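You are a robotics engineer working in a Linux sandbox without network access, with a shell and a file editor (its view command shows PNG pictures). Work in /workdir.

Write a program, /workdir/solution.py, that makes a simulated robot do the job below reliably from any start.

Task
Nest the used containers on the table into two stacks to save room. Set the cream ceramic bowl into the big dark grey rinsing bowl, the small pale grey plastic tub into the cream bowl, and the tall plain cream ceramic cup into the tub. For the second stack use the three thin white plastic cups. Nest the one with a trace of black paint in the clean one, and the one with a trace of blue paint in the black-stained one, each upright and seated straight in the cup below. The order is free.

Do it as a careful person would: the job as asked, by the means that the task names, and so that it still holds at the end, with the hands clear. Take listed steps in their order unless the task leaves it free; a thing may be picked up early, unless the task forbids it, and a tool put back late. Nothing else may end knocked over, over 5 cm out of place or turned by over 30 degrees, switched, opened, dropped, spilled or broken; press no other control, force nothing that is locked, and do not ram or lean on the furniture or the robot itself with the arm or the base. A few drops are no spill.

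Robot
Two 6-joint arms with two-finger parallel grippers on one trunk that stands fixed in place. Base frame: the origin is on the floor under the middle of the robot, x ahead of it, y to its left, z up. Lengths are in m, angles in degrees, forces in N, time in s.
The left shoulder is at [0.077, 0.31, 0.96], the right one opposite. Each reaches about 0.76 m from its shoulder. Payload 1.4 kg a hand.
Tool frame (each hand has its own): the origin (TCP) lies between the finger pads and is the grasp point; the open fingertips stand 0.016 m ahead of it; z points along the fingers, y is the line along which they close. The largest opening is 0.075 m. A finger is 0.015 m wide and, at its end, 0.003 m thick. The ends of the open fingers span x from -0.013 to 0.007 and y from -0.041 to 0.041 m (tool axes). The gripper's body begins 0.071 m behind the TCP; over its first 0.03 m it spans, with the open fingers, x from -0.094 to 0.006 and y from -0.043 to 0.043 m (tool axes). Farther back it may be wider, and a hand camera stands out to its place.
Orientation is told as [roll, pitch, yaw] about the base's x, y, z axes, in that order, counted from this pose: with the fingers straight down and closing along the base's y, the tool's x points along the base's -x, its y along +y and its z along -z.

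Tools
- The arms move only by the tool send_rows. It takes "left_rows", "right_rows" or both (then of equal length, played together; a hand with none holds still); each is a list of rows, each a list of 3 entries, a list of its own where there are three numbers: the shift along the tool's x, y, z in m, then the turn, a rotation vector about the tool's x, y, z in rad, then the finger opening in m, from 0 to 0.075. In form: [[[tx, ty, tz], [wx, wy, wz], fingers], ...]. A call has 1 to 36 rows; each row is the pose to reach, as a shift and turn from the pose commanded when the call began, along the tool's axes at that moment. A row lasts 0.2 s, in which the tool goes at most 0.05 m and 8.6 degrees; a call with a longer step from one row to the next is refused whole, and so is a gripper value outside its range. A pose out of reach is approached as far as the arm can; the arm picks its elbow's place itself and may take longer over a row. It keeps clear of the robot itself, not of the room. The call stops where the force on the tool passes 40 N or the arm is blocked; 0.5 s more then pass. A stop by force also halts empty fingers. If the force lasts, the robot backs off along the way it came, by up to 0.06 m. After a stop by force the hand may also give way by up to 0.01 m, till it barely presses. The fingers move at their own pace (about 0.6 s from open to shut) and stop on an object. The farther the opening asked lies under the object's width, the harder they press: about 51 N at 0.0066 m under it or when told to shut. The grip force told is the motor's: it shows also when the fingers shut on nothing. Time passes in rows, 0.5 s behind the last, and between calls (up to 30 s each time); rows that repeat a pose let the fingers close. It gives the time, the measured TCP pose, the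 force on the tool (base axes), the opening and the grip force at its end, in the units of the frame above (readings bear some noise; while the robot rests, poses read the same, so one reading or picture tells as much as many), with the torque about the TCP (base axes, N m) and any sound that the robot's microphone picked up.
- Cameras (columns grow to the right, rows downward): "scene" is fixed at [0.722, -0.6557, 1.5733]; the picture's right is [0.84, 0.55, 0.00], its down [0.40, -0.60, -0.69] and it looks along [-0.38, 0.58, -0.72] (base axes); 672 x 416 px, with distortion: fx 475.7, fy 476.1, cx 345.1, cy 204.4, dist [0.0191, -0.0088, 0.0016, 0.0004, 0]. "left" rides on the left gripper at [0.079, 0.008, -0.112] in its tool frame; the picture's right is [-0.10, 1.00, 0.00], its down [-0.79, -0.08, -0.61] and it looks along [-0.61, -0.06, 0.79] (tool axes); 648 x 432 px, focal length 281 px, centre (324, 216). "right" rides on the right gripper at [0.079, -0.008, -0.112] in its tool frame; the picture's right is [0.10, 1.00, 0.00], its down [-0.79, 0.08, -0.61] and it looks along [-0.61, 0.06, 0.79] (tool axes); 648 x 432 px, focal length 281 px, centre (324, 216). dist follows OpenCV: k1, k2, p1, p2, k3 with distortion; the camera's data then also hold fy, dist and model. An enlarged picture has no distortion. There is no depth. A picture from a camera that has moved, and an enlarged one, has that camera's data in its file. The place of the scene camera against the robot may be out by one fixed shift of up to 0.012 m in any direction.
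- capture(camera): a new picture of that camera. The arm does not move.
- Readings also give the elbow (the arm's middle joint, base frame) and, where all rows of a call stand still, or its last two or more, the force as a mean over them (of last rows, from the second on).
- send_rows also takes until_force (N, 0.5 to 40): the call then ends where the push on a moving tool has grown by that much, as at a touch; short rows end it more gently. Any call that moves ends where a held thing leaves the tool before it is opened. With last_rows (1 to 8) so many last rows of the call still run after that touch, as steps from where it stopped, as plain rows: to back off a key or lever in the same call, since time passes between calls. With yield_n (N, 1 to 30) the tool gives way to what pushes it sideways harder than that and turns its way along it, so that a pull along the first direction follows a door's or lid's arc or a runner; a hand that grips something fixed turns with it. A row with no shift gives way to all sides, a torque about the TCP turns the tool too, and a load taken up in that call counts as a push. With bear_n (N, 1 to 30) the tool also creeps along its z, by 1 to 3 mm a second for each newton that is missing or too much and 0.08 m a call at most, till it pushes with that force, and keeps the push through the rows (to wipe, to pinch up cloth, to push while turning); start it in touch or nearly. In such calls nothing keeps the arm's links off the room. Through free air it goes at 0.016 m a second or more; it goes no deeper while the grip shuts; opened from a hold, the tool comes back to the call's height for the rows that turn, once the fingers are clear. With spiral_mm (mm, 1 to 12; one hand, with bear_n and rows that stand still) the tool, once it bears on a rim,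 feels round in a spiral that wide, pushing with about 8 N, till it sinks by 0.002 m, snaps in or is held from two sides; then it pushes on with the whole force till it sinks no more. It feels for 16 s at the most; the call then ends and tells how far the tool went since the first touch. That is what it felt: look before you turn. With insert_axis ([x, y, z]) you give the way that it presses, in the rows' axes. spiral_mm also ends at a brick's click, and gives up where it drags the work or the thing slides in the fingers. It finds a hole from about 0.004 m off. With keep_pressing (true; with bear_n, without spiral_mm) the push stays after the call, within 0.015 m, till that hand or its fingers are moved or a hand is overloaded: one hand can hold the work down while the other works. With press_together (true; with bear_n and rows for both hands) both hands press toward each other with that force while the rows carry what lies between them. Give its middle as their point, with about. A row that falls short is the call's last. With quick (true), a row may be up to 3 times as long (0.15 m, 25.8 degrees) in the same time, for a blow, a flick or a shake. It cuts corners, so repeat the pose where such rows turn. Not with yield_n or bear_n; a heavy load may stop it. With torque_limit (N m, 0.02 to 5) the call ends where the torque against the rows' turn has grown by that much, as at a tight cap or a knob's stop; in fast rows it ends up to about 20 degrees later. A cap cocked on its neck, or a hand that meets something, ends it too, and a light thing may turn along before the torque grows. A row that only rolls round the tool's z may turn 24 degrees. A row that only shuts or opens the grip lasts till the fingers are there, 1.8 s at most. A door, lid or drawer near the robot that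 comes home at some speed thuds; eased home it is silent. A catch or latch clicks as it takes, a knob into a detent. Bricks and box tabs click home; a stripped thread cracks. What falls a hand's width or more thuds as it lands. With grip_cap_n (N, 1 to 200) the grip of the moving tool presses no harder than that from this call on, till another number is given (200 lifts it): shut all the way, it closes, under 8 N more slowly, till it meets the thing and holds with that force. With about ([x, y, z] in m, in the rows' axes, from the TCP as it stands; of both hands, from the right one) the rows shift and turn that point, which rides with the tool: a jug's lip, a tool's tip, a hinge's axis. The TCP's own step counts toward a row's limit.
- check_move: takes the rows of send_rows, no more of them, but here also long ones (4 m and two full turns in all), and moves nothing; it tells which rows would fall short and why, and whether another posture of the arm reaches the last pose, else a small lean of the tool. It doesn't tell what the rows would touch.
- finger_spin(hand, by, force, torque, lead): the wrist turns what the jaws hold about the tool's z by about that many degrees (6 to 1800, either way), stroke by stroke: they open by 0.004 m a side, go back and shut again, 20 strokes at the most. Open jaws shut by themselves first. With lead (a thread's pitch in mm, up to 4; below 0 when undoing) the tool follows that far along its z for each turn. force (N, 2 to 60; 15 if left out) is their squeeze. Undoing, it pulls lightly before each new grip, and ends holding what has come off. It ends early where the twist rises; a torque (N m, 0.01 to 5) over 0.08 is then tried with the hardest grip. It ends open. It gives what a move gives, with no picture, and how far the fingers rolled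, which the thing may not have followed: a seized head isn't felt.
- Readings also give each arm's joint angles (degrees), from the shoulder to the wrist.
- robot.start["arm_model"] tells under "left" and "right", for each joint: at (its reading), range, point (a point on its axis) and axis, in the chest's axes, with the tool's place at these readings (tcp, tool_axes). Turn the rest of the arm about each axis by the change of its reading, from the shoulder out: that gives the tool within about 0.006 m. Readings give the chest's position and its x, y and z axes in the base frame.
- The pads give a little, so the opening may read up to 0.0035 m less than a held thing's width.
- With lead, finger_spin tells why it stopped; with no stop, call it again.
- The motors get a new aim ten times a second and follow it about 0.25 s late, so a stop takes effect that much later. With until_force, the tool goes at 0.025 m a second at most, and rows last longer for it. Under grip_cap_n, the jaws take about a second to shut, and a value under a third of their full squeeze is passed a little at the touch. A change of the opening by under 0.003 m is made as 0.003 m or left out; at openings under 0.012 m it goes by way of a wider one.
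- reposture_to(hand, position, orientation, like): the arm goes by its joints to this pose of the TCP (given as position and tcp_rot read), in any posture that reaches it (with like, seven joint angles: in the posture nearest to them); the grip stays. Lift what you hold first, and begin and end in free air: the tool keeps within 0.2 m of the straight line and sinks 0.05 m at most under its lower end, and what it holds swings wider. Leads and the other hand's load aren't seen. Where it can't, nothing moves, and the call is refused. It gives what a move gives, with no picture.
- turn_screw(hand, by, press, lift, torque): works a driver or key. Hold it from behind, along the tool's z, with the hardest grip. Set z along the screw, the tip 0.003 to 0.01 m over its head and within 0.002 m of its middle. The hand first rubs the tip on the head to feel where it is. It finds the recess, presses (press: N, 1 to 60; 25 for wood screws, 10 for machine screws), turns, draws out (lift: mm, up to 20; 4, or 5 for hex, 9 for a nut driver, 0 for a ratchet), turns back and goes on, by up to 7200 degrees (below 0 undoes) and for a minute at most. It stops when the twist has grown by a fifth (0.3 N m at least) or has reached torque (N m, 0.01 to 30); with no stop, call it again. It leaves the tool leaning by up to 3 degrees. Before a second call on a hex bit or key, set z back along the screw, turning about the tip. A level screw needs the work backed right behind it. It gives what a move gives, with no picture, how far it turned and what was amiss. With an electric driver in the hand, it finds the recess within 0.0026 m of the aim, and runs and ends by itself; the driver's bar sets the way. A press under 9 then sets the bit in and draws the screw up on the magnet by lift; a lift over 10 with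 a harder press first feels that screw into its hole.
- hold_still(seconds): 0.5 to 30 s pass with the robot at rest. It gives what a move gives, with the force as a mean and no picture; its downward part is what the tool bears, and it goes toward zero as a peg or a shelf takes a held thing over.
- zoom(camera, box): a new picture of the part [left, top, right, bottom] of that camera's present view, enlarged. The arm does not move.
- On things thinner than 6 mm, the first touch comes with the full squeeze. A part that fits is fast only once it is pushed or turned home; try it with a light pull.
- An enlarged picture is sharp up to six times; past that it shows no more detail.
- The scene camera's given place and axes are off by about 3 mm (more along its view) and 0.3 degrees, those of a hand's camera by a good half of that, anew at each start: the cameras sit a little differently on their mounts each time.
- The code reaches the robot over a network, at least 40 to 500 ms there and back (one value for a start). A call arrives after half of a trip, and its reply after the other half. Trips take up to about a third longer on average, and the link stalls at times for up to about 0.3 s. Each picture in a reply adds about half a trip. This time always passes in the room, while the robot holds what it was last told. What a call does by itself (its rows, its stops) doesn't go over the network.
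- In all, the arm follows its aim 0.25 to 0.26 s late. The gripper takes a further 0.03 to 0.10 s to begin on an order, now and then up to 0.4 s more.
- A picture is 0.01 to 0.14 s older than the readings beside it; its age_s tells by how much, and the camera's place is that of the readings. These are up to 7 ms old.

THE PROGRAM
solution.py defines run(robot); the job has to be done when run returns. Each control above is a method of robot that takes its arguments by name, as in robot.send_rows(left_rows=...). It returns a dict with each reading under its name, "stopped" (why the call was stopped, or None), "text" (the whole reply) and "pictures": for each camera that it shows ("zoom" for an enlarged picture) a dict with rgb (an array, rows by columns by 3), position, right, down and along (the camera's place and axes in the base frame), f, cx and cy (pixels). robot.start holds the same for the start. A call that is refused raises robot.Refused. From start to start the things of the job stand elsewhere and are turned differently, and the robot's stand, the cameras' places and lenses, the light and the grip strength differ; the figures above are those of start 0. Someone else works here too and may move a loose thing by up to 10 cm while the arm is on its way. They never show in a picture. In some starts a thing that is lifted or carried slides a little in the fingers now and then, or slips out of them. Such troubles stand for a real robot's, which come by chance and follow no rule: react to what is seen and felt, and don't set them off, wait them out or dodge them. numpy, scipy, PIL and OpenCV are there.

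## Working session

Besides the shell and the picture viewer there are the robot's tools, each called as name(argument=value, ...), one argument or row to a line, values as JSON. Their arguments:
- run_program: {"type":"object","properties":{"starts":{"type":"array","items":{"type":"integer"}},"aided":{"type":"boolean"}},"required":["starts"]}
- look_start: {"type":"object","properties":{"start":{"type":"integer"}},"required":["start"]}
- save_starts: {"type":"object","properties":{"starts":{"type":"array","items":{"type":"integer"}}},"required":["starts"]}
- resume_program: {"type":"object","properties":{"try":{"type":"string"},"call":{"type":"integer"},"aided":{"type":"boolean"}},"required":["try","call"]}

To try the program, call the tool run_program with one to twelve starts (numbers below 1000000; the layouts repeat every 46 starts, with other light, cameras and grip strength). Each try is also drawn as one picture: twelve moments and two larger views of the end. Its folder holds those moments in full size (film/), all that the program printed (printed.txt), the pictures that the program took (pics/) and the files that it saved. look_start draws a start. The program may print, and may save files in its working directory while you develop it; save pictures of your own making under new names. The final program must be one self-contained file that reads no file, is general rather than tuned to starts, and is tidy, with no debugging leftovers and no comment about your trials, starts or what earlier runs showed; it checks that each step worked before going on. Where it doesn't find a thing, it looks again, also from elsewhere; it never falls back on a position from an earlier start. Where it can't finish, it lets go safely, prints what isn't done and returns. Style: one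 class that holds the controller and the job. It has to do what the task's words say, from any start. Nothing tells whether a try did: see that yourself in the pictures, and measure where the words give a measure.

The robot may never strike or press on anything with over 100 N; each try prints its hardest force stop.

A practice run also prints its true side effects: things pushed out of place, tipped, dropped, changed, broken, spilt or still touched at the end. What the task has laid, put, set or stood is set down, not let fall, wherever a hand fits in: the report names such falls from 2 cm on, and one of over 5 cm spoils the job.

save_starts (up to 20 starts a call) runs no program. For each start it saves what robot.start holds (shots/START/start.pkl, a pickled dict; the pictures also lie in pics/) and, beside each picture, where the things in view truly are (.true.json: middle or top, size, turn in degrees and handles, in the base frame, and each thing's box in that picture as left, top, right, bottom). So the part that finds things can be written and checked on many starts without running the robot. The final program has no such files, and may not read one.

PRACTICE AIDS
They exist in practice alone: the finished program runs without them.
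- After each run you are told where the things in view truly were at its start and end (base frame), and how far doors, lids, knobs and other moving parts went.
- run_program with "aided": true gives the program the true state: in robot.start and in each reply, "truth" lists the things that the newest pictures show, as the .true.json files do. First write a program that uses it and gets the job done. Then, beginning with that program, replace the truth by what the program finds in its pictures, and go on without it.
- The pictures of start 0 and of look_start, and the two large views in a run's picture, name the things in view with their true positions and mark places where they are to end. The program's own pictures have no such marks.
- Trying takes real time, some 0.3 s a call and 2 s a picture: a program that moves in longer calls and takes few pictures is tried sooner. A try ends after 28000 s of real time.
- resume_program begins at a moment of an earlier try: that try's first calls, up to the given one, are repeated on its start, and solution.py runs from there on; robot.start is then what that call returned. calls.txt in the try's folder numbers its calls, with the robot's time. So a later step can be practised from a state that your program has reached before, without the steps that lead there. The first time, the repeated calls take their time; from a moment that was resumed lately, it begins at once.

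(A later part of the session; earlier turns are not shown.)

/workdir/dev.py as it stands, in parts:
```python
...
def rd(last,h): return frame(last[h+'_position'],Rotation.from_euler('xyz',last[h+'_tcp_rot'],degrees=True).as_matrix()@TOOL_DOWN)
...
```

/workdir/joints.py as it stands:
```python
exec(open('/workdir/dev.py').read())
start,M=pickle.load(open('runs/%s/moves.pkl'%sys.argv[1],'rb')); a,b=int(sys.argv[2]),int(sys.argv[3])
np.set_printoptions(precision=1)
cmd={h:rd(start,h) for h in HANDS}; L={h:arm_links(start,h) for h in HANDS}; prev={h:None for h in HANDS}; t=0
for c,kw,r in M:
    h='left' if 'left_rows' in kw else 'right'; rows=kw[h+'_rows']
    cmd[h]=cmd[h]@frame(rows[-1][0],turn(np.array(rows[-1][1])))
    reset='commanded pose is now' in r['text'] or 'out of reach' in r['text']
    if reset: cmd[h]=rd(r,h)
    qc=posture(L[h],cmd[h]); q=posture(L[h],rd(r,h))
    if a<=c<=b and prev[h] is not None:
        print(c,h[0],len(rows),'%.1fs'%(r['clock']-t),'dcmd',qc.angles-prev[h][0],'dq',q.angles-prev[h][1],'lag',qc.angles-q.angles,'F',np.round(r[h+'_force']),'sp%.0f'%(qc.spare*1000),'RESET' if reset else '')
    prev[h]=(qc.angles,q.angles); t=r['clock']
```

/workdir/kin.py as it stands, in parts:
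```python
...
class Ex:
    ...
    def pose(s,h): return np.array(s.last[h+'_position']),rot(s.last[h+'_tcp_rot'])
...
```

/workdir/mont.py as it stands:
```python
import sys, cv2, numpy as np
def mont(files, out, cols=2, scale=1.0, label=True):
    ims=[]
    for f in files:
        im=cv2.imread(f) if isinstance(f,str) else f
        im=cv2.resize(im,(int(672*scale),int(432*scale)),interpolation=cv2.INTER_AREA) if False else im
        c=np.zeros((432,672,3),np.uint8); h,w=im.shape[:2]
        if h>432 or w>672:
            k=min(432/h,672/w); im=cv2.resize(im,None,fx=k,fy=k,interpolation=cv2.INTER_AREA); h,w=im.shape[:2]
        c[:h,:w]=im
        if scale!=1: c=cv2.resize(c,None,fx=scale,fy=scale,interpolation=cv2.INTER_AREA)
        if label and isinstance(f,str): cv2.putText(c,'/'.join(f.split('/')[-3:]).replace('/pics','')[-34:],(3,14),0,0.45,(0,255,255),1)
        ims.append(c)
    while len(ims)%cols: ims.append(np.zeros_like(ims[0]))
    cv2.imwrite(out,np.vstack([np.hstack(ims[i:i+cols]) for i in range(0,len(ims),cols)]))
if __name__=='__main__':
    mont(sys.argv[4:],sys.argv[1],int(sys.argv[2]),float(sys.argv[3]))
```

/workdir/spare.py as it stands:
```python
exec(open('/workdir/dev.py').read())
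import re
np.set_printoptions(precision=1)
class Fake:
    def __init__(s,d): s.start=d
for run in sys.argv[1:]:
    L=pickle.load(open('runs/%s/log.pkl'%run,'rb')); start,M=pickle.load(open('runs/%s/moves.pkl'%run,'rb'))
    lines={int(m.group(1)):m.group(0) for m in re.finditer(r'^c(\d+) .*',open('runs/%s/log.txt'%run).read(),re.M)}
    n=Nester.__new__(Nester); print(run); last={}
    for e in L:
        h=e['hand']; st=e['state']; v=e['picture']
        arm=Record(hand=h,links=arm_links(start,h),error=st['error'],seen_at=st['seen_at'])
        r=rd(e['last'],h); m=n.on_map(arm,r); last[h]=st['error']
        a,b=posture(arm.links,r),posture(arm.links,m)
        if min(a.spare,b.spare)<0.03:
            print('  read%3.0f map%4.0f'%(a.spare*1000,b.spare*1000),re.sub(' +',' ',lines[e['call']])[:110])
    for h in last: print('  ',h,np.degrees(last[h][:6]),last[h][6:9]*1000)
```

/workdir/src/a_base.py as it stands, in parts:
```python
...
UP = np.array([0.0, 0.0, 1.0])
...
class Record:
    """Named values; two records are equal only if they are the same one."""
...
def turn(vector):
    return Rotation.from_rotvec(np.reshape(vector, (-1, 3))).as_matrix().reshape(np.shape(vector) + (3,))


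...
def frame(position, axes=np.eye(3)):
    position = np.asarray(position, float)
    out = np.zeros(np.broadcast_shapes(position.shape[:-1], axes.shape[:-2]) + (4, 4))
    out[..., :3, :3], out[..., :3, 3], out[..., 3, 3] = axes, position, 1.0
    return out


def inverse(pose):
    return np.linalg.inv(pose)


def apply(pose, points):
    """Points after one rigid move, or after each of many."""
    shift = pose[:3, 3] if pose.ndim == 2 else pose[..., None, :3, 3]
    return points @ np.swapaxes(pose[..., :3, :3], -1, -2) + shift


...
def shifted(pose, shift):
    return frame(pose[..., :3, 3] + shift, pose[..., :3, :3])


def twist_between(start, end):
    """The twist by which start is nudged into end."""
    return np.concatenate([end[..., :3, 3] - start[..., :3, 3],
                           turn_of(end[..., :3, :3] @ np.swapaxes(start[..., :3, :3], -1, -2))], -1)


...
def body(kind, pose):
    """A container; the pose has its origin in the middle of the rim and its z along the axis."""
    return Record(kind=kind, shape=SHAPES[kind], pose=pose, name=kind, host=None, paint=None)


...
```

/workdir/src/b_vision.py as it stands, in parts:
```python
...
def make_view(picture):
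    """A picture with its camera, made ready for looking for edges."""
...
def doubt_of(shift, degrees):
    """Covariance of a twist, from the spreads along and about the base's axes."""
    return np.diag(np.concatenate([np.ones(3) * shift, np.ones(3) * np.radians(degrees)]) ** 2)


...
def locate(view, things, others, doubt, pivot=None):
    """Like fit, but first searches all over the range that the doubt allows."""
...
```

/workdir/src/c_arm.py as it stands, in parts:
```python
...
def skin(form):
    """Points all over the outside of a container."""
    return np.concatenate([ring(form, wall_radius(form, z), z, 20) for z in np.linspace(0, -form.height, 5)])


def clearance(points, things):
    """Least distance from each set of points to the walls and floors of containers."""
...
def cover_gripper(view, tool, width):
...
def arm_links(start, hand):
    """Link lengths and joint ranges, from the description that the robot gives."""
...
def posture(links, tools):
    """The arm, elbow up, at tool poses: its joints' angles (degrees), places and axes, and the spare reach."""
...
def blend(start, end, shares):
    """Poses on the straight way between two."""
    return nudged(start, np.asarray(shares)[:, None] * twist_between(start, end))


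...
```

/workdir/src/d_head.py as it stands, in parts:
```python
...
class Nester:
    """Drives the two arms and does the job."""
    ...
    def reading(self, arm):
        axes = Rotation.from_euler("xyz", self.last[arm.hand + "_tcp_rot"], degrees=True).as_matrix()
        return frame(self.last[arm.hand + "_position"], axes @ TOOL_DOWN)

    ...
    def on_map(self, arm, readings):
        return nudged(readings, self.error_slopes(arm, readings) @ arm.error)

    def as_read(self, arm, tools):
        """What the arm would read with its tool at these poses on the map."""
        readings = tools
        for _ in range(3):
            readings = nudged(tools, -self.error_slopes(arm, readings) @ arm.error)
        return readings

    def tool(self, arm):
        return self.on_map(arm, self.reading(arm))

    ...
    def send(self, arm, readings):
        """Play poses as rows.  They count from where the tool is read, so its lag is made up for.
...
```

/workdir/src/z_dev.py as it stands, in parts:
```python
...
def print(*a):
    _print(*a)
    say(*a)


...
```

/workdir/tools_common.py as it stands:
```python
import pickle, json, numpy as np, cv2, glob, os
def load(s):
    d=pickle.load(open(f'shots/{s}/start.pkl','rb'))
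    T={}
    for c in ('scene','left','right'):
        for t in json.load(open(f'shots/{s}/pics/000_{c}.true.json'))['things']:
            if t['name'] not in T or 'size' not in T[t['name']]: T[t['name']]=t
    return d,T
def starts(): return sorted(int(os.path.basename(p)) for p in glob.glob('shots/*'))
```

```bash
cd /workdir && ls runs/*/moves.pkl; python3 spare.py $(ls runs/*/moves.pkl | cut -d/ -f2)
```

```text
runs/012_start10/moves.pkl
runs/012_start6/moves.pkl
runs/012_start8/moves.pkl
runs/012_start9/moves.pkl
012_start10
  read 38 map  17 c144 t199 l place:1256 sup0.65/580 d[-0.5 2.9 -0.3] [-0.6 0. 0.4] w3.1 g51 F[ 5. -4. 2.] | grip0.68/125 [-0. 0
  read 35 map  18 c147 t203 l place:1259 sup0.68/624 d[ 0. -0.2 -0.1] [-0. 0.2 -0.1] w3.1 g51 F[ 2. -2. 1.] | grip0.67/125 [ 0.1
  read 39 map  21 c162 t222 l place:1274 sup0.63/844 d[ 0.7 0.6 -0.5] [-0. 0.1 0. ] w28.9 g0 F[ 1. -0. -2.] tub@[503. -22.] z0.7
  read 44 map  17 c165 t227 l grasp:1199 sup0.81/140 d[-4.9 0.2 -0.6] [ 0.1 -0.1 -0.3] w45.9 g0 F[ 1. -1. 3.] 
  read 28 map   3 c171 t237 l grasp:1199 sup0.16/205 d[ 0. -0. 0.] [-0. 0. 0.] w45.9 g0 F[13. -6. 0.] mug@[709. -18.] z0.750 t0 
  read 28 map   3 c172 t237 l search_views:1101 sup0.16/34 d[ 0.2 -0. 0. ] [-0. 0. 0.] w45.9 g0 F[13. -6. 0.] 
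  read 36 map  10 c179 t246 l grasp:1199 sup0.69/202 d[-0.5 2.5 -1. ] [ 0.4 0.2 -0.1] w45.9 g0 F[-7. 3. -1.] 
  read 35 map   9 c187 t257 l grasp:1199 sup0.14/162 d[ 0. -0.1 0. ] [-0. -0. -0.] w45.9 g0 F[12. -4. 1.] mug@[707. -17.] z0.750
  read 35 map   9 c188 t257 l search_views:1101 sup0.08/25 d[ 0.1 -0.2 0. ] [-0. -0. -0.] w45.9 g0 F[12. -4. 1.] 
  read 35 map   8 c195 t267 l grasp:1199 sup0.68/217 d[-1.6 2.1 -2.4] [ 0.5 0.2 -0.2] w45.9 g0 F[ 3. -2. -2.] 
  read  8 map -18 c198 t270 l grasp:1202 sup0.23/88 d[ 0. -0.1 0. ] [-0. -0. 0.] w45.9 g0 F[-14. 7. 1.] 
   right [-0.1 -0.1 -0.2  1.  -0.4 -2.6] [-0.2 -3.1 -1.1]
   left [ 0.1  0.2  0.3  7.5 -0.5  0.3] [25.4 -4.5  1.2]
012_start6
  read 29 map  29 c103 t180 l advance:1404 sup0.72/57 d[-1.1 -0.3 -1.9] [-0.1 0.4 0.1] w4.9 g58 F[ 3. 0. -4.] | grip0.55/119 [-0
  read  8 map  11 c131 t228 l grasp:1202 sup0.65/270 d[ 0.9 2.2 -1.1] [0.1 0.1 0.1] w43.7 g0 F[-17. 4. 0.] 
  read  9 map  10 c135 t233 l grasp:1206 sup0.63/148 d[-0.9 1. -0.9] [-0.1 0.1 0.2] w43.7 g0 F[-11. 2. 2.] 
  read 23 map  20 c149 t258 l grasp:1202 sup0.70/156 d[ 2.2 1.6 -0.2] [ 0.3 0.2 -0. ] w35.7 g0 F[1. 1. 2.] 
  read 28 map  24 c153 t263 l grasp:1206 sup0.60/77 d[-0.3 0.5 -0.7] [0.1 0. 0. ] w35.7 g0 F[-8. 1. 2.] 
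  read 24 map  20 c157 t270 l advance:1404 sup0.00/0 d[-0. -0. 0.] [-0. -0. -0.] w4.9 g57 F[-2. 0. -3.] | grip0.70/73 [-2.4 1.8 
  read 18 map  26 c220 t377 r place:1256 sup0.62/40 d[-0.7 -0.6 1.3] [ 0.3 0.3 -0.1] w8.4 g57 F[-3. -2. -1.] | grip0.78/63 [ 0.1
  read 22 map  30 c223 t381 r place:1259 sup0.70/66 d[-0.4 -0.7 -0.6] [ 0.1 0.1 -0.1] w8.4 g57 F[3. 3. 0.] | grip0.74/62 [ 0. -0
  read 16 map  25 c238 t406 r place:1256 sup0.58/45 d[-1.2 -1.2 0.1] [0. 0.4 0.1] w8.4 g57 F[-11. -9. -5.] | grip0.79/62 [ 0.2 0
  read 20 map  29 c241 t409 r place:1259 sup0.61/67 d[-0.7 0.1 -1. ] [0.2 0.3 0. ] w8.4 g57 F[11. 9. 0.] | grip0.78/63 [-0.5 0.2
  read 28 map  38 c248 t420 r place:1270 sup0.34/198 d[0. 0. 0.] [-0. -0. -0.] w8.4 g57 F[-0. 2. -0.] | grip0.71/44 [ 0.4 0.3 -0
  read  8 map  17 c251 t425 r search_views:1101 sup0.00/0 d[0. 0. 0.] [-0. -0. -0.] w8.4 g57 F[-8. -7. -5.] | grip0.77/63 [-0.1 
  read 15 map  24 c260 t438 r place:1256 sup0.70/47 d[-0.1 -2.4 -1.1] [-0.1 0.2 0.1] w8.4 g57 F[-3. -2. -1.] | grip0.77/63 [0.3 
  read 16 map  26 c263 t442 r place:1259 sup0.70/60 d[ 0.1 -0.8 -0.3] [0.1 0.1 0. ] w8.4 g57 F[ 2. 2. -1.] | grip0.79/63 [-0. 0.
  read 24 map  34 c270 t452 r place:1270 sup0.32/195 d[-0. 0. 0.] [-0. -0. 0.] w8.4 g57 F[-1. 0. 1.] | grip0.62/45 [0.6 0.3 0.3]
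  read  5 map  15 c273 t458 r search_views:1101 sup0.00/0 d[-0. 0. 0.] [-0. -0. 0.] w8.4 g57 F[ 4. 4. -2.] | grip0.77/63 [-0.1 -
  read 12 map  24 c281 t474 r put_down:1322 sup0.00/0 d[-0. 0. 0.] [-0. -0. 0.] w8.0 g56 F[3. 0. 0.] | grip0.69/118 [-1.4 -0.9 1
  read 28 map  41 c304 t521 r grasp:1202 sup0.68/153 d[-1.6 -0.3 -0.5] [-0.1 -0.4 -0.1] w41.8 g0 F[-10. -1. 0.] 
  read 28 map  43 c308 t527 r grasp:1206 sup0.80/62 d[0.3 1.8 0.1] [-0. 0.1 0. ] w41.8 g0 F[-1. -0. 2.] 
  read 22 map  37 c312 t534 r advance:1404 sup0.00/0 d[ 0. -0. 0.] [0. 0. 0.] w8.7 g58 F[-1. 1. -4.] | grip0.80/52 [-2.7 -1.1 4.
  read  6 map  14 c319 t549 r place:1256 sup0.55/51 d[-0.1 -2.8 -1.1] [-0.3 0.3 0.2] w7.2 g57 F[-4. -4. -3.] | grip0.72/64 [-0.2
  read  5 map  14 c322 t553 r place:1259 sup0.65/74 d[ 1. -1.1 0.2] [-0. 0.2 0. ] w7.2 g57 F[-8. -6. -4.] | grip0.69/122 [ 0.1 -
  read 22 map  31 c329 t563 r place:1270 sup0.39/203 d[ 0.6 2.4 -3.1] [0.1 0.3 0. ] w7.2 g57 F[ 0. 1. -1.] | grip0.67/104 [-0.5 
   left [-0.1  0.3  0.3  0.2  1.1  0.9] [-0.1  9.3  4.6]
   right [-0.4  0.2 -0.5 -2.  -1.3  1.1] [-13.4   1.    0.4]
012_start8
  read 36 map  18 c89 t129 l grasp:1199 sup0.57/162 d[ 0.9 -3.1 2.9] [-0. -0.7 -0.2] w34.3 g0 F[9. 1. 2.] 
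  read 32 map  13 c92 t132 l grasp:1202 sup0.51/144 d[-0.2 0.1 1.7] [-0.1 -0.1 0. ] w34.3 g0 F[-7. -2. 2.] 
  read 28 map   8 c95 t136 l grasp:1206 sup0.45/145 d[-0.9 3.2 -0.2] [-0.3 -0. 0.1] w34.3 g0 F[-8. -1. 1.] 
  read 20 map   1 c99 t142 l advance:1404 sup0.00/0 d[ 0. -0. -0.] [ 0. 0. -0.] w3.5 g54 F[ 8. 1. -2.] | grip0.55/120 [-10.4 6. 
  read 43 map  27 c124 t178 l grasp:1199 sup0.67/372 d[-3. 2.8 -2.2] [0.4 0.2 0.3] w36.7 g0 F[ 5. -1. 2.] 
  read  6 map  -9 c127 t182 l grasp:1202 sup0.55/219 d[-1.3 3.4 -2.1] [-0.1 -0.1 -0.2] w36.7 g0 F[-13. 4. 2.] 
  read  6 map  -7 c131 t186 l grasp:1206 sup0.64/138 d[-1.4 -0.3 -0.4] [-0.2 0. 0.1] w36.7 g0 F[-1. 0. 1.] 
  read  6 map  -7 c135 t192 l advance:1404 sup0.64/71 d[-2.2 0.4 -3.4] [-0.1 0.5 0.2] w6.6 g54 F[ 4. -1. -1.] | grip0.62/64 [-1.
  read 21 map  23 c183 t268 r place:1256 sup0.00/0 d[0. 0. 0.] [ 0. -0. 0.] w8.6 g54 F[7. 6. 1.] | grip0.77/54 [-1.5 -0.1 -1.1] 
  read 28 map  29 c186 t271 r place:1259 sup0.59/46 d[-0.9 -1.7 -2.4] [-0.3 0.2 0. ] w8.6 g54 F[ 1. 0. -0.] | grip0.71/55 [-0.1 
  read 37 map  27 c208 t306 l look_at:997 sup0.54/517 d[-0.3 2.9 -0.4] [-0.4 0.1 1.2] w74.9 g0 F[ 7. -2. 3.] 
  read 31 map  23 c211 t310 l look_at:997 sup0.57/446 d[ 0.1 -0.8 -0.3] [ 0. -0.2 0.2] w74.9 g0 F[-10. 5. -3.] 
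  read 39 map  29 c229 t334 l place:1256 sup0.56/213 d[-0.6 -2. -4.5] [0.1 0.1 0.2] w7.0 g54 F[ 3. -2. 0.] | grip0.62/127 [ 0.2 
   left [ 0.7  0.4  0.2  2.9  3.7 -0.5] [17.5  8.7 -2.3]
   right [ 0.3  0.1 -0.  -3.   1.4 -2.4] [-6.8  4.  -2.3]
012_start9
  read 29 map  36 c18 t32 r look_at:997 sup0.66/480 d[-3.5 -1.7 -1.6] [0.1 0.1 0.1] w74.9 g0 F[0. 0. 2.] 
  read  8 map  31 c178 t250 r grasp:1202 sup0.49/52 d[-1.2 0.5 1.1] [0.1 0.2 0. ] w55.1 g0 F[ 2. 0. -3.] 
  read  7 map  30 c181 t253 r grasp:1206 sup0.80/59 d[-0.8 0.3 1.6] [-0.1 -0.1 0. ] w55.1 g1 F[-8. 0. 3.] 
  read  7 map  30 c185 t260 r advance:1404 sup0.00/0 d[ 0. 0. -0.] [ 0. 0. -0.] w10.1 g59 F[ 7. 2. -4.] | grip0.75/50 [-2.4 5.5 
   right [-0.2  0.4  0.2 -6.3 -1.  -1.1] [-21.7   5.3   5.3]
   left [-0.2 -0.2  0.8 -2.3 -0.2  2.5] [-1.4  5.5  5. ]
```

```bash
cd /workdir && cat > route_diag.py <<'E'
exec(open('/workdir/dev.py').read())
np.set_printoptions(precision=1)
run=sys.argv[1]; c0,c1=int(sys.argv[2]),int(sys.argv[3])
L=pickle.load(open('runs/%s/log.pkl'%run,'rb')); start,M=pickle.load(open('runs/%s/moves.pkl'%run,'rb'))
e=[e for e in L if e['call']>=c0][0]; e2=[x for x in L if x['call']>c0][0]; st=e2['state']; h=e['hand']
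n=Nester.__new__(Nester); arm=Record(hand=h,links=arm_links(start,h),error=st['error'],seen_at=st['seen_at'])
things=[body(k,p) for k,nm,p,_ in st['things'] if nm!=st['load']]; load=[body(k,p) for k,nm,p,_ in st['things'] if nm==st['load']]
print([(t.kind,np.round(t.pose[:3,3]*1000).tolist()) for t in things])
prev=rd(e['last'],h)
for c,kw,r in M:
    if c0<c<=c1 and h+'_rows' in kw:
        print('call',c, 'F',r[h+'_force'])
        for row in kw[h+'_rows']:
            p=prev@frame(row[0],turn(np.array(row[1]))); m=n.on_map(arm,p); j=posture(arm.links,m)
            out='  %s tilt%.0f sp%.0f/%.0f hous%.0f'%(m[:3,3]*1000,np.degrees(np.arccos(-m[2,2])),posture(arm.links,p).spare*1000,j.spare*1000,1000*clearance(apply(m,HOUSING),things))
            if load: pts=apply(m@st['grip'],skin(load[0].shape)); out+=' load%.0f footz%.0f'%(1000*clearance(pts,things),pts[:,2].min()*1000)
            print(out,'cam',apply(m,np.array([0.087,0,-0.106]))*1000,'wrist',j.places[4]*1000)
        prev=rd(r,h); print('  reached',n.on_map(arm,prev)[:3,3]*1000)
E
python3 route_diag.py 012_start9 185 188; python3 joints.py 012_start9 179 190;  python3 mont.py pics/m.png 2 1 runs/012_start9/v172.jpg runs/012_start9/v185.jpg runs/012_start9/v189.jpg runs/012_start9/v192.jpg; ls runs/012_start9/film
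```

```text
[('basin', [516.0, 55.0, 811.0]), ('cup', [577.0, -117.0, 805.0]), ('tub', [516.0, 53.0, 836.0]), ('bowl', [515.0, 53.0, 817.0]), ('cup', [577.0, -118.0, 837.0]), ('cup', [579.0, -117.0, 867.0])]
call 186 F [-4.7, -0.7, -4.9]
  [ 759.7 -193.8  858.8] tilt67 sp8/31 hous36 load50 footz772 cam [ 628.4 -200.5  819.9] wrist [ 623.9 -202.8  964. ]
  [ 756.9 -194.3  878.1] tilt67 sp10/32 hous37 load50 footz791 cam [ 625.6 -201.   839.2] wrist [ 621.1 -203.3  983.3]
  [ 754.1 -194.8  897.3] tilt67 sp11/32 hous36 load50 footz811 cam [ 622.8 -201.4  858.4] wrist [ 618.3 -203.8 1002.5]
  [ 751.2 -195.2  916.6] tilt67 sp11/32 hous37 load50 footz830 cam [ 619.9 -201.9  877.7] wrist [ 615.4 -204.2 1021.8]
  [ 748.4 -195.7  935.9] tilt67 sp11/31 hous44 load50 footz849 cam [ 617.1 -202.4  897. ] wrist [ 612.6 -204.7 1041.1]
  [ 745.6 -196.1  955.2] tilt67 sp9/29 hous50 load50 footz869 cam [ 614.3 -202.8  916.3] wrist [ 609.8 -205.1 1060.4]
  [ 742.8 -196.6  974.6] tilt67 sp7/26 hous50 load50 footz888 cam [ 611.4 -203.3  935.6] wrist [ 607.  -205.6 1079.7]
  [ 741.4 -196.8  984.2] tilt67 sp6/24 hous50 load50 footz898 cam [ 610.  -203.5  945.3] wrist [ 605.6 -205.8 1089.4]
  reached [ 734.9 -197.2  980.5]
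call 187 F [-2.1, -1.1, -5.3]
  [ 740.9 -193.6  984.2] tilt67 sp6/24 hous50 load50 footz898 cam [ 609.6 -201.3  945.3] wrist [ 605.2 -203.7 1089.5]
  [ 732.7 -175.5  984.2] tilt67 sp11/29 hous50 load50 footz898 cam [ 601.9 -189.4  945.6] wrist [ 597.9 -192.3 1089.7]
  [ 714.6 -164.5  984.2] tilt67 sp26/44 hous49 load50 footz898 cam [ 584.3 -183.   945.8] wrist [ 580.6 -186.2 1089.9]
  [ 696.1 -154.2  984.2] tilt67 sp41/58 hous49 load50 footz898 cam [ 566.4 -177.3  946. ] wrist [ 563.1 -180.7 1090.1]
  [ 677.2 -144.4  984.2] tilt67 sp56/73 hous49 load37 footz898 cam [ 548.4 -172.1  946.2] wrist [ 545.5 -175.9 1090.3]
  [ 658.2 -135.1  984.2] tilt67 sp71/88 hous49 load31 footz898 cam [ 530.4 -167.5  946.4] wrist [ 527.9 -171.5 1090.5]
  [ 638.8 -126.5  984.2] tilt67 sp86/102 hous49 load30 footz898 cam [ 512.2 -163.4  946.5] wrist [ 510.1 -167.7 1090.7]
  [ 619.2 -118.4  984.2] tilt67 sp101/117 hous49 load31 footz899 cam [ 494.  -159.9  946.7] wrist [ 492.3 -164.4 1090.8]
  [ 599.4 -110.9  984.2] tilt66 sp116/132 hous49 load31 footz899 cam [ 475.8 -157.   946.9] wrist [ 474.5 -161.7 1091. ]
  [ 579.4 -104.1  984.2] tilt66 sp131/146 hous49 load31 footz899 cam [ 457.4 -154.6  947.1] wrist [ 456.6 -159.6 1091.2]
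  [559.1 -97.8 984.2] tilt66 sp146/160 hous49 load31 footz899 cam [ 439.1 -152.9  947.2] wrist [ 438.8 -158.  1091.4]
  [538.7 -92.2 984.2] tilt66 sp161/175 hous50 load34 footz899 cam [ 420.8 -151.8  947.4] wrist [ 420.9 -157.1 1091.5]
  [518.1 -87.3 984.2] tilt66 sp175/189 hous50 load44 footz899 cam [ 402.4 -151.2  947.6] wrist [ 403.  -156.7 1091.7]
  [497.3 -83.  984.2] tilt66 sp190/203 hous50 load47 footz899 cam [ 384.1 -151.3  947.7] wrist [ 385.2 -156.8 1091.8]
  [486.9 -81.1 984.2] tilt66 sp197/210 hous50 load47 footz899 cam [ 375.  -151.6  947.8] wrist [ 376.4 -157.1 1091.9]
  reached [484.3 -88.4 973.6]
call 188 F [0.5, -0.7, 0.8]
  [486.  -83.5 968.8] tilt66 sp206/219 hous50 load47 footz883 cam [ 373.9 -153.6  932.7] wrist [ 374.8 -158.  1076.8]
  [486.9 -81.1 955.7] tilt66 sp210/224 hous50 load47 footz871 cam [ 375.  -151.6  919.3] wrist [ 376.4 -157.1 1063.4]
  [486.9 -81.1 948.6] tilt66 sp213/227 hous50 load43 footz864 cam [ 375.  -151.6  912.2] wrist [ 376.4 -157.1 1056.3]
  reached [492.7 -79.  967.2]
179 r 4 2.0s dcmd [-0.2  4.1 -3.7 -0.4 -0.1 -0.1] dq [-0.2  3.1 -5.5  0.  -0.1 -0. ] lag [-0.2  0.5  1.  -0.4 -0.2 -0.1] F [3. 1. 2.] sp5 
180 r 6 1.9s dcmd [-0.   2.   2.2 -1.8  0.  -0.1] dq [-0.1  1.5  3.7 -3.5 -0.1 -0. ] lag [-0.2  1.1 -0.6  1.3 -0.1 -0.1] F [-8.  0.  3.] sp7 
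182 r 4 2.6s dcmd [ 0. -0.  0. -0.  0.  0.] dq [-0.   0.5 -1.2 -0.4 -0.   0. ] lag [-0.1  0.6  0.6  1.7 -0.1 -0.2] F [-0. -0.  2.] sp7 
183 r 6 1.8s dcmd [ 0.  -3.2 -1.5  4.7  0.  -0. ] dq [-0.1 -0.4 -2.2  6.1 -0.2  0. ] lag [-0.  -2.2  1.4  0.3  0.2 -0.2] F [ 9.  1. -3.] sp6 
184 r 6 1.9s dcmd [ 0.1 -3.4  1.9 -2.   0.2 -0.1] dq [ 0.1 -3.5  3.6  1.1  0.3 -0.5] lag [-0.  -2.1 -0.4 -2.9  0.1  0.2] F [ 7.  2. -4.] sp7 
186 r 8 2.8s dcmd [ -0.  -19.1   7.1  11.9  -0.   -0.1] dq [  0.  -18.9   7.4  11.1  -0.   -0. ] lag [-0.1 -2.3 -0.7 -2.1  0.1  0.1] F [-5. -1. -5.] sp13 
187 r 15 3.7s dcmd [ 13.4 -48.8  78.7 -28.1 -14.8  -6.4] dq [ 13.1 -49.7  79.5 -27.8 -14.1  -6.5] lag [ 0.3 -1.4 -1.5 -2.4 -0.5  0.2] F [-2. -1. -5.] sp201 
188 r 3 1.2s dcmd [ 0.1  4.1  1.6 -6.  -1.3  1.1] dq [ 0.3  2.8  0.2 -5.2 -0.9  0.5] lag [ 0.1 -0.1 -0.1 -3.2 -1.   0.8] F [ 0. -1.  1.] sp206 
190 r 7 2.7s dcmd [  9.5  18.3 -25.3   9.    8.2   4.9] dq [  9.3  18.2 -23.6   7.3   7.    5. ] lag [ 0.3  0.  -1.7 -1.4  0.2  0.7] F [-6. -4. -2.] sp123 
00_0s.png
01_27s.png
02_45s.png
03_67s.png
04_89s.png
05_112s.png
06_132s.png
07_170s.png
08_213s.png
09_270s.png
10_321s.png
11_374s.png
```

View /workdir/pics/m.png

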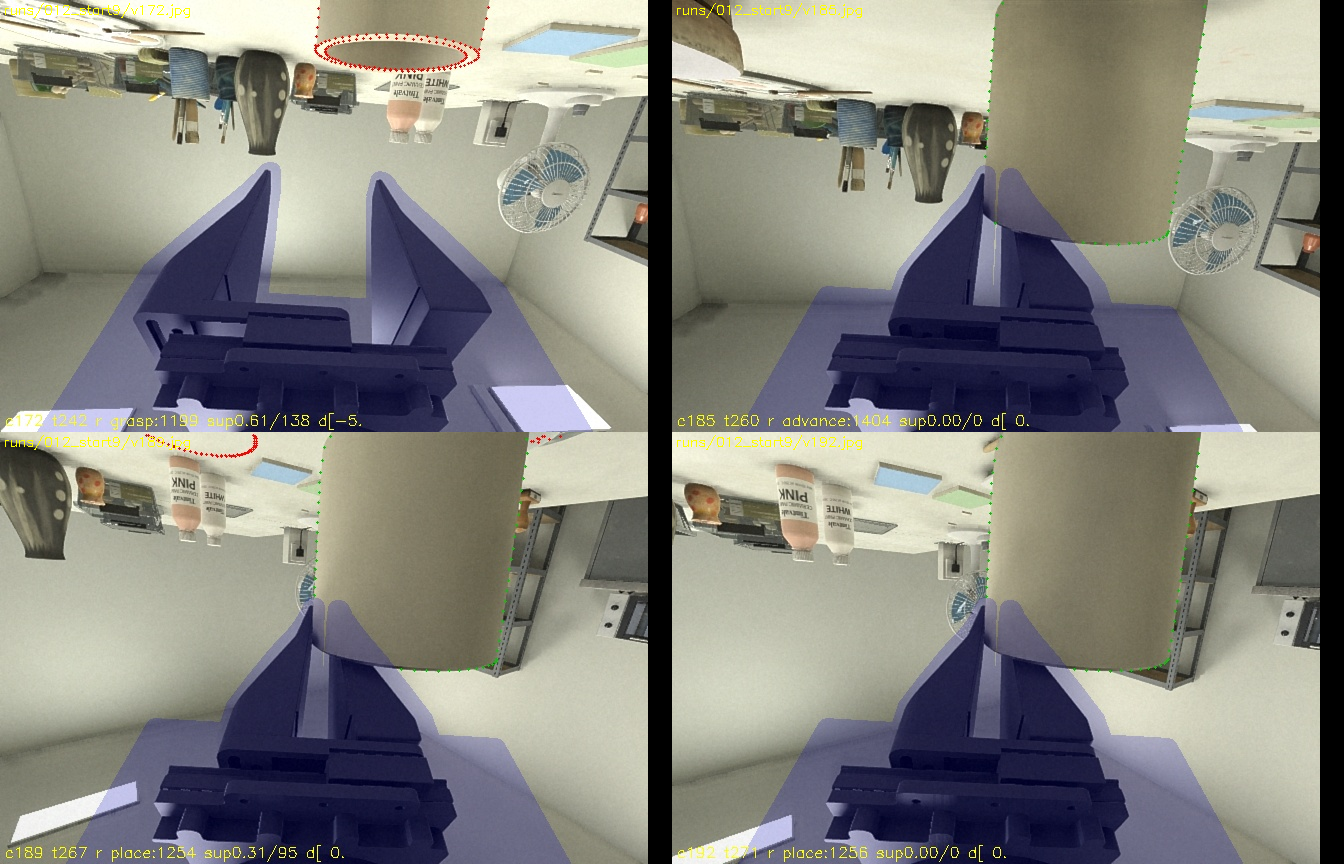

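```bash
cd /workdir && python3 - <<'E'
import pickle,numpy as np
L=pickle.load(open('runs/012_start10/log.pkl','rb'))
st=[e for e in L if e['call']==171][0]['state']
src=''.join(open('src/'+f).read() for f in ('a_base.py','b_vision.py','c_arm.py','d_head.py','e_see.py','f_job.py'))
start,M=pickle.load(open('runs/012_start10/moves.pkl','rb'))
src+='''
import pickle
START=%r
def run(robot):
    n=Nester.__new__(Nester); n.robot=robot; n.last=robot.hold_still(seconds=0.5); n.things=[]; n.lost=[]
    arm=Record(hand='left',links=arm_links(START,'left'),opening=0.046,load=None,error=np.array(%r),parked=False); arm.seen_at=n.reading(arm); n.arms=[arm]
    out=[]
    base=n.tool(arm); j=posture(arm.links,base); base=shifted(base,-0.005*UP)
    def at(sp):
        p=base
        for _ in range(5): p=shifted(p,j.outward*(posture(arm.links,p).spare-sp))
        return p
    for sp,rows in ((0.1,4),(0.015,3),(0.1,3),(0.005,4),(0.04,2),(0.14,3),(0.04,3),(0.005,10),(0.1,15)):
        way=blend(n.reading(arm),n.as_read(arm,at(sp)),np.linspace(0,1,rows+1)[1:])
        n.send(arm,way)
        for k in range(6):
            r=robot.capture(camera='left'); out.append((sp,rows,k,r['pictures']['left']))
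        n.last=robot.hold_still(seconds=0.5)
    pickle.dump(out,open('burst.pkl','wb'))
'''%({k:(v.tolist() if hasattr(v,'tolist') else v) for k,v in start.items() if k in('arm_model','chest position')},st['error'].tolist())
open('solution.py','w').write(src)
print(type(start['chest position']), start['left_position'], start['left_joint angles'])
E
```

```text
<class 'list'> [0.258, 0.4716, 0.9984] [-34.9, 5.0, 0.0, 95.1, 79.5, 90.6, -35.4]
```

resume_program(
  try="012_start10",
  call=165,
  aided=true,
)

```text
start 10: the program ran to its end; ended at 266 s after 73 calls; force stops 0; side effects: none; picture: runs/014_start10/film.png
truly, at the start (base frame, m): blank bowl middle [0.426, 0.282, 0.778], turned -179.0 degrees; grey rinsing bowl middle [0.498, -0.018, 0.782], turned 7.0 degrees; shard tub middle [0.58, 0.2, 0.78], turned -90.0 degrees; blank cup middle [0.711, -0.02, 0.795], turned -38.0 degrees; black paint cup middle [0.358, -0.287, 0.778], turned 4.0 degrees; mixing cup middle [0.377, -0.196, 0.778], turned 92.0 degrees; blue paint cup middle [0.483, -0.359, 0.778], turned 30.0 degrees
truly, at the end (base frame, m): blank bowl middle [0.503, -0.021, 0.787], turned 140.0 degrees; grey rinsing bowl middle [0.499, -0.022, 0.782], turned 7.0 degrees; shard tub middle [0.503, -0.022, 0.805], turned -123.0 degrees; blank cup middle [0.711, -0.02, 0.795], turned -38.0 degrees; black paint cup middle [0.377, -0.197, 0.809], turned 19.0 degrees; mixing cup middle [0.377, -0.196, 0.778], turned 93.0 degrees; blue paint cup middle [0.377, -0.197, 0.842], turned 56.0 degrees; wooden stirring stick middle [0.7, 0.11, 0.754], turned 0.0 degrees; kitchen scale tare button middle [0.668, 0.169, 0.769], slid to -0.0 (shut 0.0, open 0.002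); kitchen scale middle [0.75, 0.23, 0.759], turned -86.0 degrees; painted tile middle [0.97, 0.07, 0.754], turned -82.0 degrees; painted tile middle [0.99, 0.2, 0.754], turned -96.0 degrees; blank tile middle [0.45, -0.65, 0.754], turned -90.0 degrees
truly, parts that move: lilac turntable turns from 0 (shut) to 360 (open) degrees: -0 at the start, -0 to -0 on the way, -0 at the end; kitchen scale tare button slides from 0 (shut) to 2 (open) mm: -0 at the start, -0 to -0 on the way, -0 at the end
```

```bash
cd /workdir && cat > burst2.py <<'E'
exec(open('/workdir/dev.py').read())
np.set_printoptions(precision=1)
out=pickle.load(open('runs/%s/burst.pkl'%sys.argv[1],'rb'))
L=pickle.load(open('runs/012_start10/log.pkl','rb')); start,M=pickle.load(open('runs/012_start10/moves.pkl','rb'))
st=[e for e in L if e['call']==171][0]['state']
things=[body(k,p) for k,nm,p,_ in st['things']]
n=Nester.__new__(Nester); arm=Record(hand='left',links=arm_links(start,'left'),error=st['error'],seen_at=st['seen_at'])
for sp,rows,k,p in out:
    v=make_view(p); r=v.pose@inverse(st['mount']); m=n.on_map(arm,r); v.pose=m@st['mount']; cover_gripper(v,m,0.046)
    best=None
    j=posture(arm.links,m)
    for dz in np.arange(-0.06,0.061,0.012):
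        v.pose=shifted(m@st['mount'],dz*UP)
        res=locate(v,things,[],doubt_of([0.005,0.005,0.007],[1.2,1.2,0.3]),m[:3,3])
        s=res.support*min(res.count,150)/150
        if best is None or s>best[0]: best=(s,res,inverse(res.move)@shifted(m,dz*UP))
    real=best[2]; tw=twist_between(m,real)
    if k==0: print('to',sp,'in',rows)
    print('  sup%.2f/%d'%(best[1].support,best[1].count),'sp %.0f/%.0f'%(posture(arm.links,r).spare*1000,j.spare*1000),'off out %.1f z %.1f pitch %.1f'%(tw[:3]@j.outward*1000,tw[2]*1000,np.degrees(tw[3:]@j.axes[1])),'read',posture(arm.links,r).angles[1:4],'real-read',(posture(arm.links,real).angles-posture(arm.links,r).angles)[1:4],'model',(j.angles-posture(arm.links,r).angles)[1:4])
E
python3 burst2.py 014_start10
```

```text
to 0.1 in 4
  sup0.63/282 sp 122/99 off out 0.2 z -0.3 pitch 0.1 read [ 35.9  94.3 -16.3] real-read [ 5.3 -8.3 10.7] model [ 5.2 -8.2 10.8]
  sup0.63/281 sp 122/99 off out 0.3 z 0.2 pitch 0.1 read [ 36.   94.3 -16.3] real-read [ 5.3 -8.4 10.9] model [ 5.2 -8.2 10.8]
  sup0.63/281 sp 122/99 off out 0.2 z -0.1 pitch 0.0 read [ 36.   94.3 -16.3] real-read [ 5.3 -8.3 10.8] model [ 5.2 -8.2 10.8]
  sup0.63/281 sp 122/99 off out 0.2 z -0.1 pitch 0.0 read [ 36.   94.3 -16.3] real-read [ 5.3 -8.3 10.7] model [ 5.2 -8.2 10.8]
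  sup0.62/281 sp 122/99 off out 0.3 z 0.0 pitch 0.1 read [ 36.   94.3 -16.3] real-read [ 5.3 -8.4 10.9] model [ 5.2 -8.2 10.8]
  sup0.63/281 sp 122/99 off out 0.2 z 0.0 pitch 0.1 read [ 36.   94.3 -16.3] real-read [ 5.3 -8.3 10.8] model [ 5.2 -8.2 10.8]
to 0.015 in 3
  sup0.81/142 sp 42/20 off out -2.9 z -8.5 pitch 1.0 read [52.7 60.4 -2.4] real-read [  8.4 -13.9  14.2] model [  8.4 -15.   14.4]
  sup0.81/136 sp 42/19 off out -0.5 z -1.7 pitch 0.1 read [52.6 60.1 -2.5] real-read [  8.4 -14.8  14.4] model [  8.5 -15.2  14.5]
  sup0.84/96 sp 40/17 off out -0.3 z 0.2 pitch 0.4 read [52.6 59.2 -2.4] real-read [  9.  -16.6  15.8] model [  8.8 -15.7  14.8]
  sup0.83/96 sp 40/17 off out -0.3 z 0.0 pitch 0.4 read [52.6 59.2 -2.4] real-read [  9.1 -16.7  15.8] model [  8.8 -15.7  14.8]
  sup0.84/96 sp 40/17 off out -0.3 z -0.1 pitch 0.3 read [52.6 59.2 -2.4] real-read [  9.  -16.4  15.6] model [  8.8 -15.7  14.8]
  sup0.84/96 sp 40/17 off out -0.3 z -0.2 pitch 0.3 read [52.6 59.2 -2.4] real-read [  9.  -16.3  15.5] model [  8.8 -15.7  14.8]
to 0.1 in 3
  sup0.65/217 sp 122/99 off out 3.5 z 4.7 pitch -0.6 read [ 34.8  94.1 -16.4] real-read [ 5.4 -9.  10.8] model [ 5.3 -8.1 10.7]
  sup0.64/237 sp 122/99 off out 1.0 z 1.3 pitch -0.0 read [ 34.9  94.2 -16.4] real-read [ 5.4 -8.5 10.9] model [ 5.3 -8.1 10.7]
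  sup0.65/240 sp 122/99 off out 0.7 z 0.8 pitch 0.1 read [ 34.8  94.2 -16.3] real-read [ 5.4 -8.5 11. ] model [ 5.3 -8.1 10.7]
  sup0.64/242 sp 122/99 off out 0.6 z 0.6 pitch 0.1 read [ 34.8  94.2 -16.3] real-read [ 5.4 -8.4 10.9] model [ 5.3 -8.1 10.7]
  sup0.65/242 sp 122/99 off out 0.7 z 0.6 pitch 0.0 read [ 34.8  94.2 -16.3] real-read [ 5.4 -8.4 10.9] model [ 5.3 -8.1 10.7]
  sup0.64/242 sp 122/99 off out 0.7 z 0.4 pitch -0.0 read [ 34.8  94.2 -16.3] real-read [ 5.4 -8.3 10.7] model [ 5.3 -8.1 10.7]
to 0.005 in 4
  sup0.78/150 sp 31/8 off out -7.9 z -19.6 pitch 2.2 read [56.3 53.9  1.4] real-read [  9.5 -14.6  15.2] model [ 10.5 -19.4  16.7]
  sup0.79/146 sp 32/9 off out -4.6 z -11.0 pitch 1.2 read [56.3 54.1  1.6] real-read [  9.6 -16.   15.4] model [ 10.4 -19.1  16.6]
  sup0.81/140 sp 31/9 off out -2.0 z -2.7 pitch 0.2 read [56.3 54.   1.5] real-read [  9.6 -17.2  15.6] model [ 10.4 -19.3  16.6]
  sup0.82/137 sp 31/8 off out -1.6 z -1.4 pitch -0.1 read [56.3 53.6  1.6] real-read [  9.6 -17.2  15.4] model [ 10.6 -19.7  16.8]
  sup0.83/137 sp 31/8 off out -1.6 z -1.4 pitch -0.0 read [56.3 53.6  1.6] real-read [  9.6 -17.3  15.4] model [ 10.6 -19.7  16.8]
  sup0.83/137 sp 31/8 off out -1.6 z -1.3 pitch -0.1 read [56.3 53.6  1.6] real-read [  9.5 -17.2  15.4] model [ 10.6 -19.7  16.8]
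to 0.04 in 2
  sup0.80/143 sp 58/36 off out 2.0 z 3.0 pitch -0.5 read [48.8 68.8 -6.3] real-read [  7.1 -12.7  12.9] model [  6.9 -12.   12.9]
  sup0.78/150 sp 60/38 off out 0.4 z -0.4 pitch -0.3 read [48.9 69.7 -6.3] real-read [  6.8 -11.5  12.2] model [  6.8 -11.9  12.8]
  sup0.79/151 sp 60/38 off out 0.1 z -1.3 pitch 0.0 read [48.8 69.7 -6.3] real-read [  6.9 -11.8  12.7] model [  6.8 -11.9  12.8]
  sup0.78/151 sp 60/38 off out 0.2 z -1.6 pitch -0.1 read [48.8 69.7 -6.3] real-read [  6.9 -11.5  12.2] model [  6.8 -11.9  12.8]
  sup0.79/151 sp 60/38 off out -0.0 z -1.3 pitch -0.0 read [48.9 69.7 -6.3] real-read [  6.9 -11.6  12.5] model [  6.8 -11.9  12.8]
  sup0.78/151 sp 60/38 off out -0.0 z -1.5 pitch -0.2 read [48.9 69.7 -6.3] real-read [  6.8 -11.3  12.1] model [  6.8 -11.9  12.8]
to 0.14 in 3
  sup0.68/293 sp 165/143 off out 0.8 z 0.6 pitch 0.0 read [ 25.4 108.  -21.3] real-read [ 5.1 -7.3  9.9] model [ 5.  -7.   9.8]
  sup0.68/293 sp 165/143 off out 0.8 z 0.7 pitch 0.1 read [ 25.3 108.  -21.3] real-read [ 5.1 -7.4 10.1] model [ 5.  -7.   9.8]
  sup0.68/293 sp 165/143 off out 0.8 z 0.5 pitch -0.0 read [ 25.4 108.  -21.3] real-read [ 5.1 -7.2  9.8] model [ 5.  -7.   9.8]
  sup0.68/293 sp 165/142 off out 0.7 z 0.4 pitch -0.1 read [ 25.4 108.  -21.2] real-read [ 5.1 -7.1  9.7] model [ 5.  -7.   9.8]
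  sup0.68/293 sp 165/142 off out 0.7 z 0.8 pitch 0.0 read [ 25.4 108.  -21.2] real-read [ 5.1 -7.2  9.9] model [ 5.  -7.   9.8]
  sup0.68/293 sp 165/142 off out 0.8 z 0.5 pitch -0.0 read [ 25.4 108.  -21.2] real-read [ 5.1 -7.2  9.8] model [ 5.  -7.   9.8]
to 0.04 in 3
  sup0.80/142 sp 66/44 off out 1.4 z 0.4 pitch 0.1 read [46.1 72.5 -8.2] real-read [  7. -12.  13.] model [  6.6 -11.2  12.4]
  sup0.80/142 sp 66/44 off out 1.4 z 0.3 pitch 0.1 read [46.1 72.5 -8.2] real-read [  7.  -12.1  13. ] model [  6.6 -11.2  12.4]
  sup0.80/142 sp 66/44 off out 1.4 z 0.3 pitch 0.0 read [46.1 72.5 -8.3] real-read [  7.  -12.   12.9] model [  6.6 -11.2  12.4]
  sup0.80/142 sp 66/44 off out 1.4 z 0.2 pitch 0.0 read [46.1 72.5 -8.3] real-read [  7.  -12.   12.9] model [  6.6 -11.1  12.4]
  sup0.81/142 sp 66/44 off out 1.4 z 0.2 pitch 0.0 read [46.1 72.5 -8.3] real-read [  7.  -12.   12.9] model [  6.6 -11.1  12.4]
  sup0.81/142 sp 66/44 off out 1.3 z 0.2 pitch 0.0 read [46.1 72.5 -8.3] real-read [  7.  -12.   12.9] model [  6.6 -11.1  12.4]
to 0.005 in 10
  sup0.81/136 sp 27/4 off out -2.8 z -0.7 pitch 0.0 read [58.1 51.1  1.7] real-read [ 10.2 -18.8  16.5] model [ 12.3 -23.1  18.6]
  sup0.82/136 sp 27/4 off out -2.8 z -0.9 pitch -0.0 read [58.1 51.1  1.7] real-read [ 10.1 -18.6  16.3] model [ 12.3 -23.1  18.6]
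  sup0.81/136 sp 27/4 off out -2.8 z -0.8 pitch 0.0 read [58.1 51.1  1.7] real-read [ 10.1 -18.7  16.4] model [ 12.3 -23.1  18.6]
  sup0.81/136 sp 27/4 off out -2.8 z -0.9 pitch -0.0 read [58.1 51.1  1.7] real-read [ 10.1 -18.6  16.3] model [ 12.3 -23.1  18.6]
  sup0.81/136 sp 27/4 off out -2.9 z -0.7 pitch 0.0 read [58.  51.1  1.7] real-read [ 10.1 -18.7  16.5] model [ 12.3 -23.1  18.6]
  sup0.82/136 sp 27/4 off out -2.8 z -0.8 pitch -0.0 read [58.  51.1  1.7] real-read [ 10.1 -18.6  16.3] model [ 12.3 -23.1  18.6]
to 0.1 in 15
  sup0.63/261 sp 120/97 off out 0.6 z 0.3 pitch 0.1 read [ 35.5  93.5 -15. ] real-read [ 5.4 -8.6 11. ] model [ 5.3 -8.2 10.8]
  sup0.64/263 sp 120/97 off out 0.6 z 0.2 pitch 0.1 read [ 35.5  93.5 -15. ] real-read [ 5.4 -8.5 10.9] model [ 5.3 -8.2 10.8]
  sup0.64/261 sp 120/97 off out 0.6 z 0.2 pitch 0.1 read [ 35.5  93.5 -15. ] real-read [ 5.4 -8.5 10.9] model [ 5.3 -8.2 10.8]
  sup0.64/263 sp 120/97 off out 0.7 z 0.2 pitch 0.1 read [ 35.6  93.5 -15. ] real-read [ 5.4 -8.5 11. ] model [ 5.3 -8.2 10.8]
  sup0.64/259 sp 120/98 off out 0.8 z 0.1 pitch 0.1 read [ 35.4  93.6 -15.1] real-read [ 5.5 -8.7 11.1] model [ 5.3 -8.2 10.8]
  sup0.64/262 sp 120/98 off out 0.7 z 0.3 pitch 0.1 read [ 35.4  93.6 -15.1] real-read [ 5.4 -8.6 11.1] model [ 5.3 -8.2 10.8]
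```

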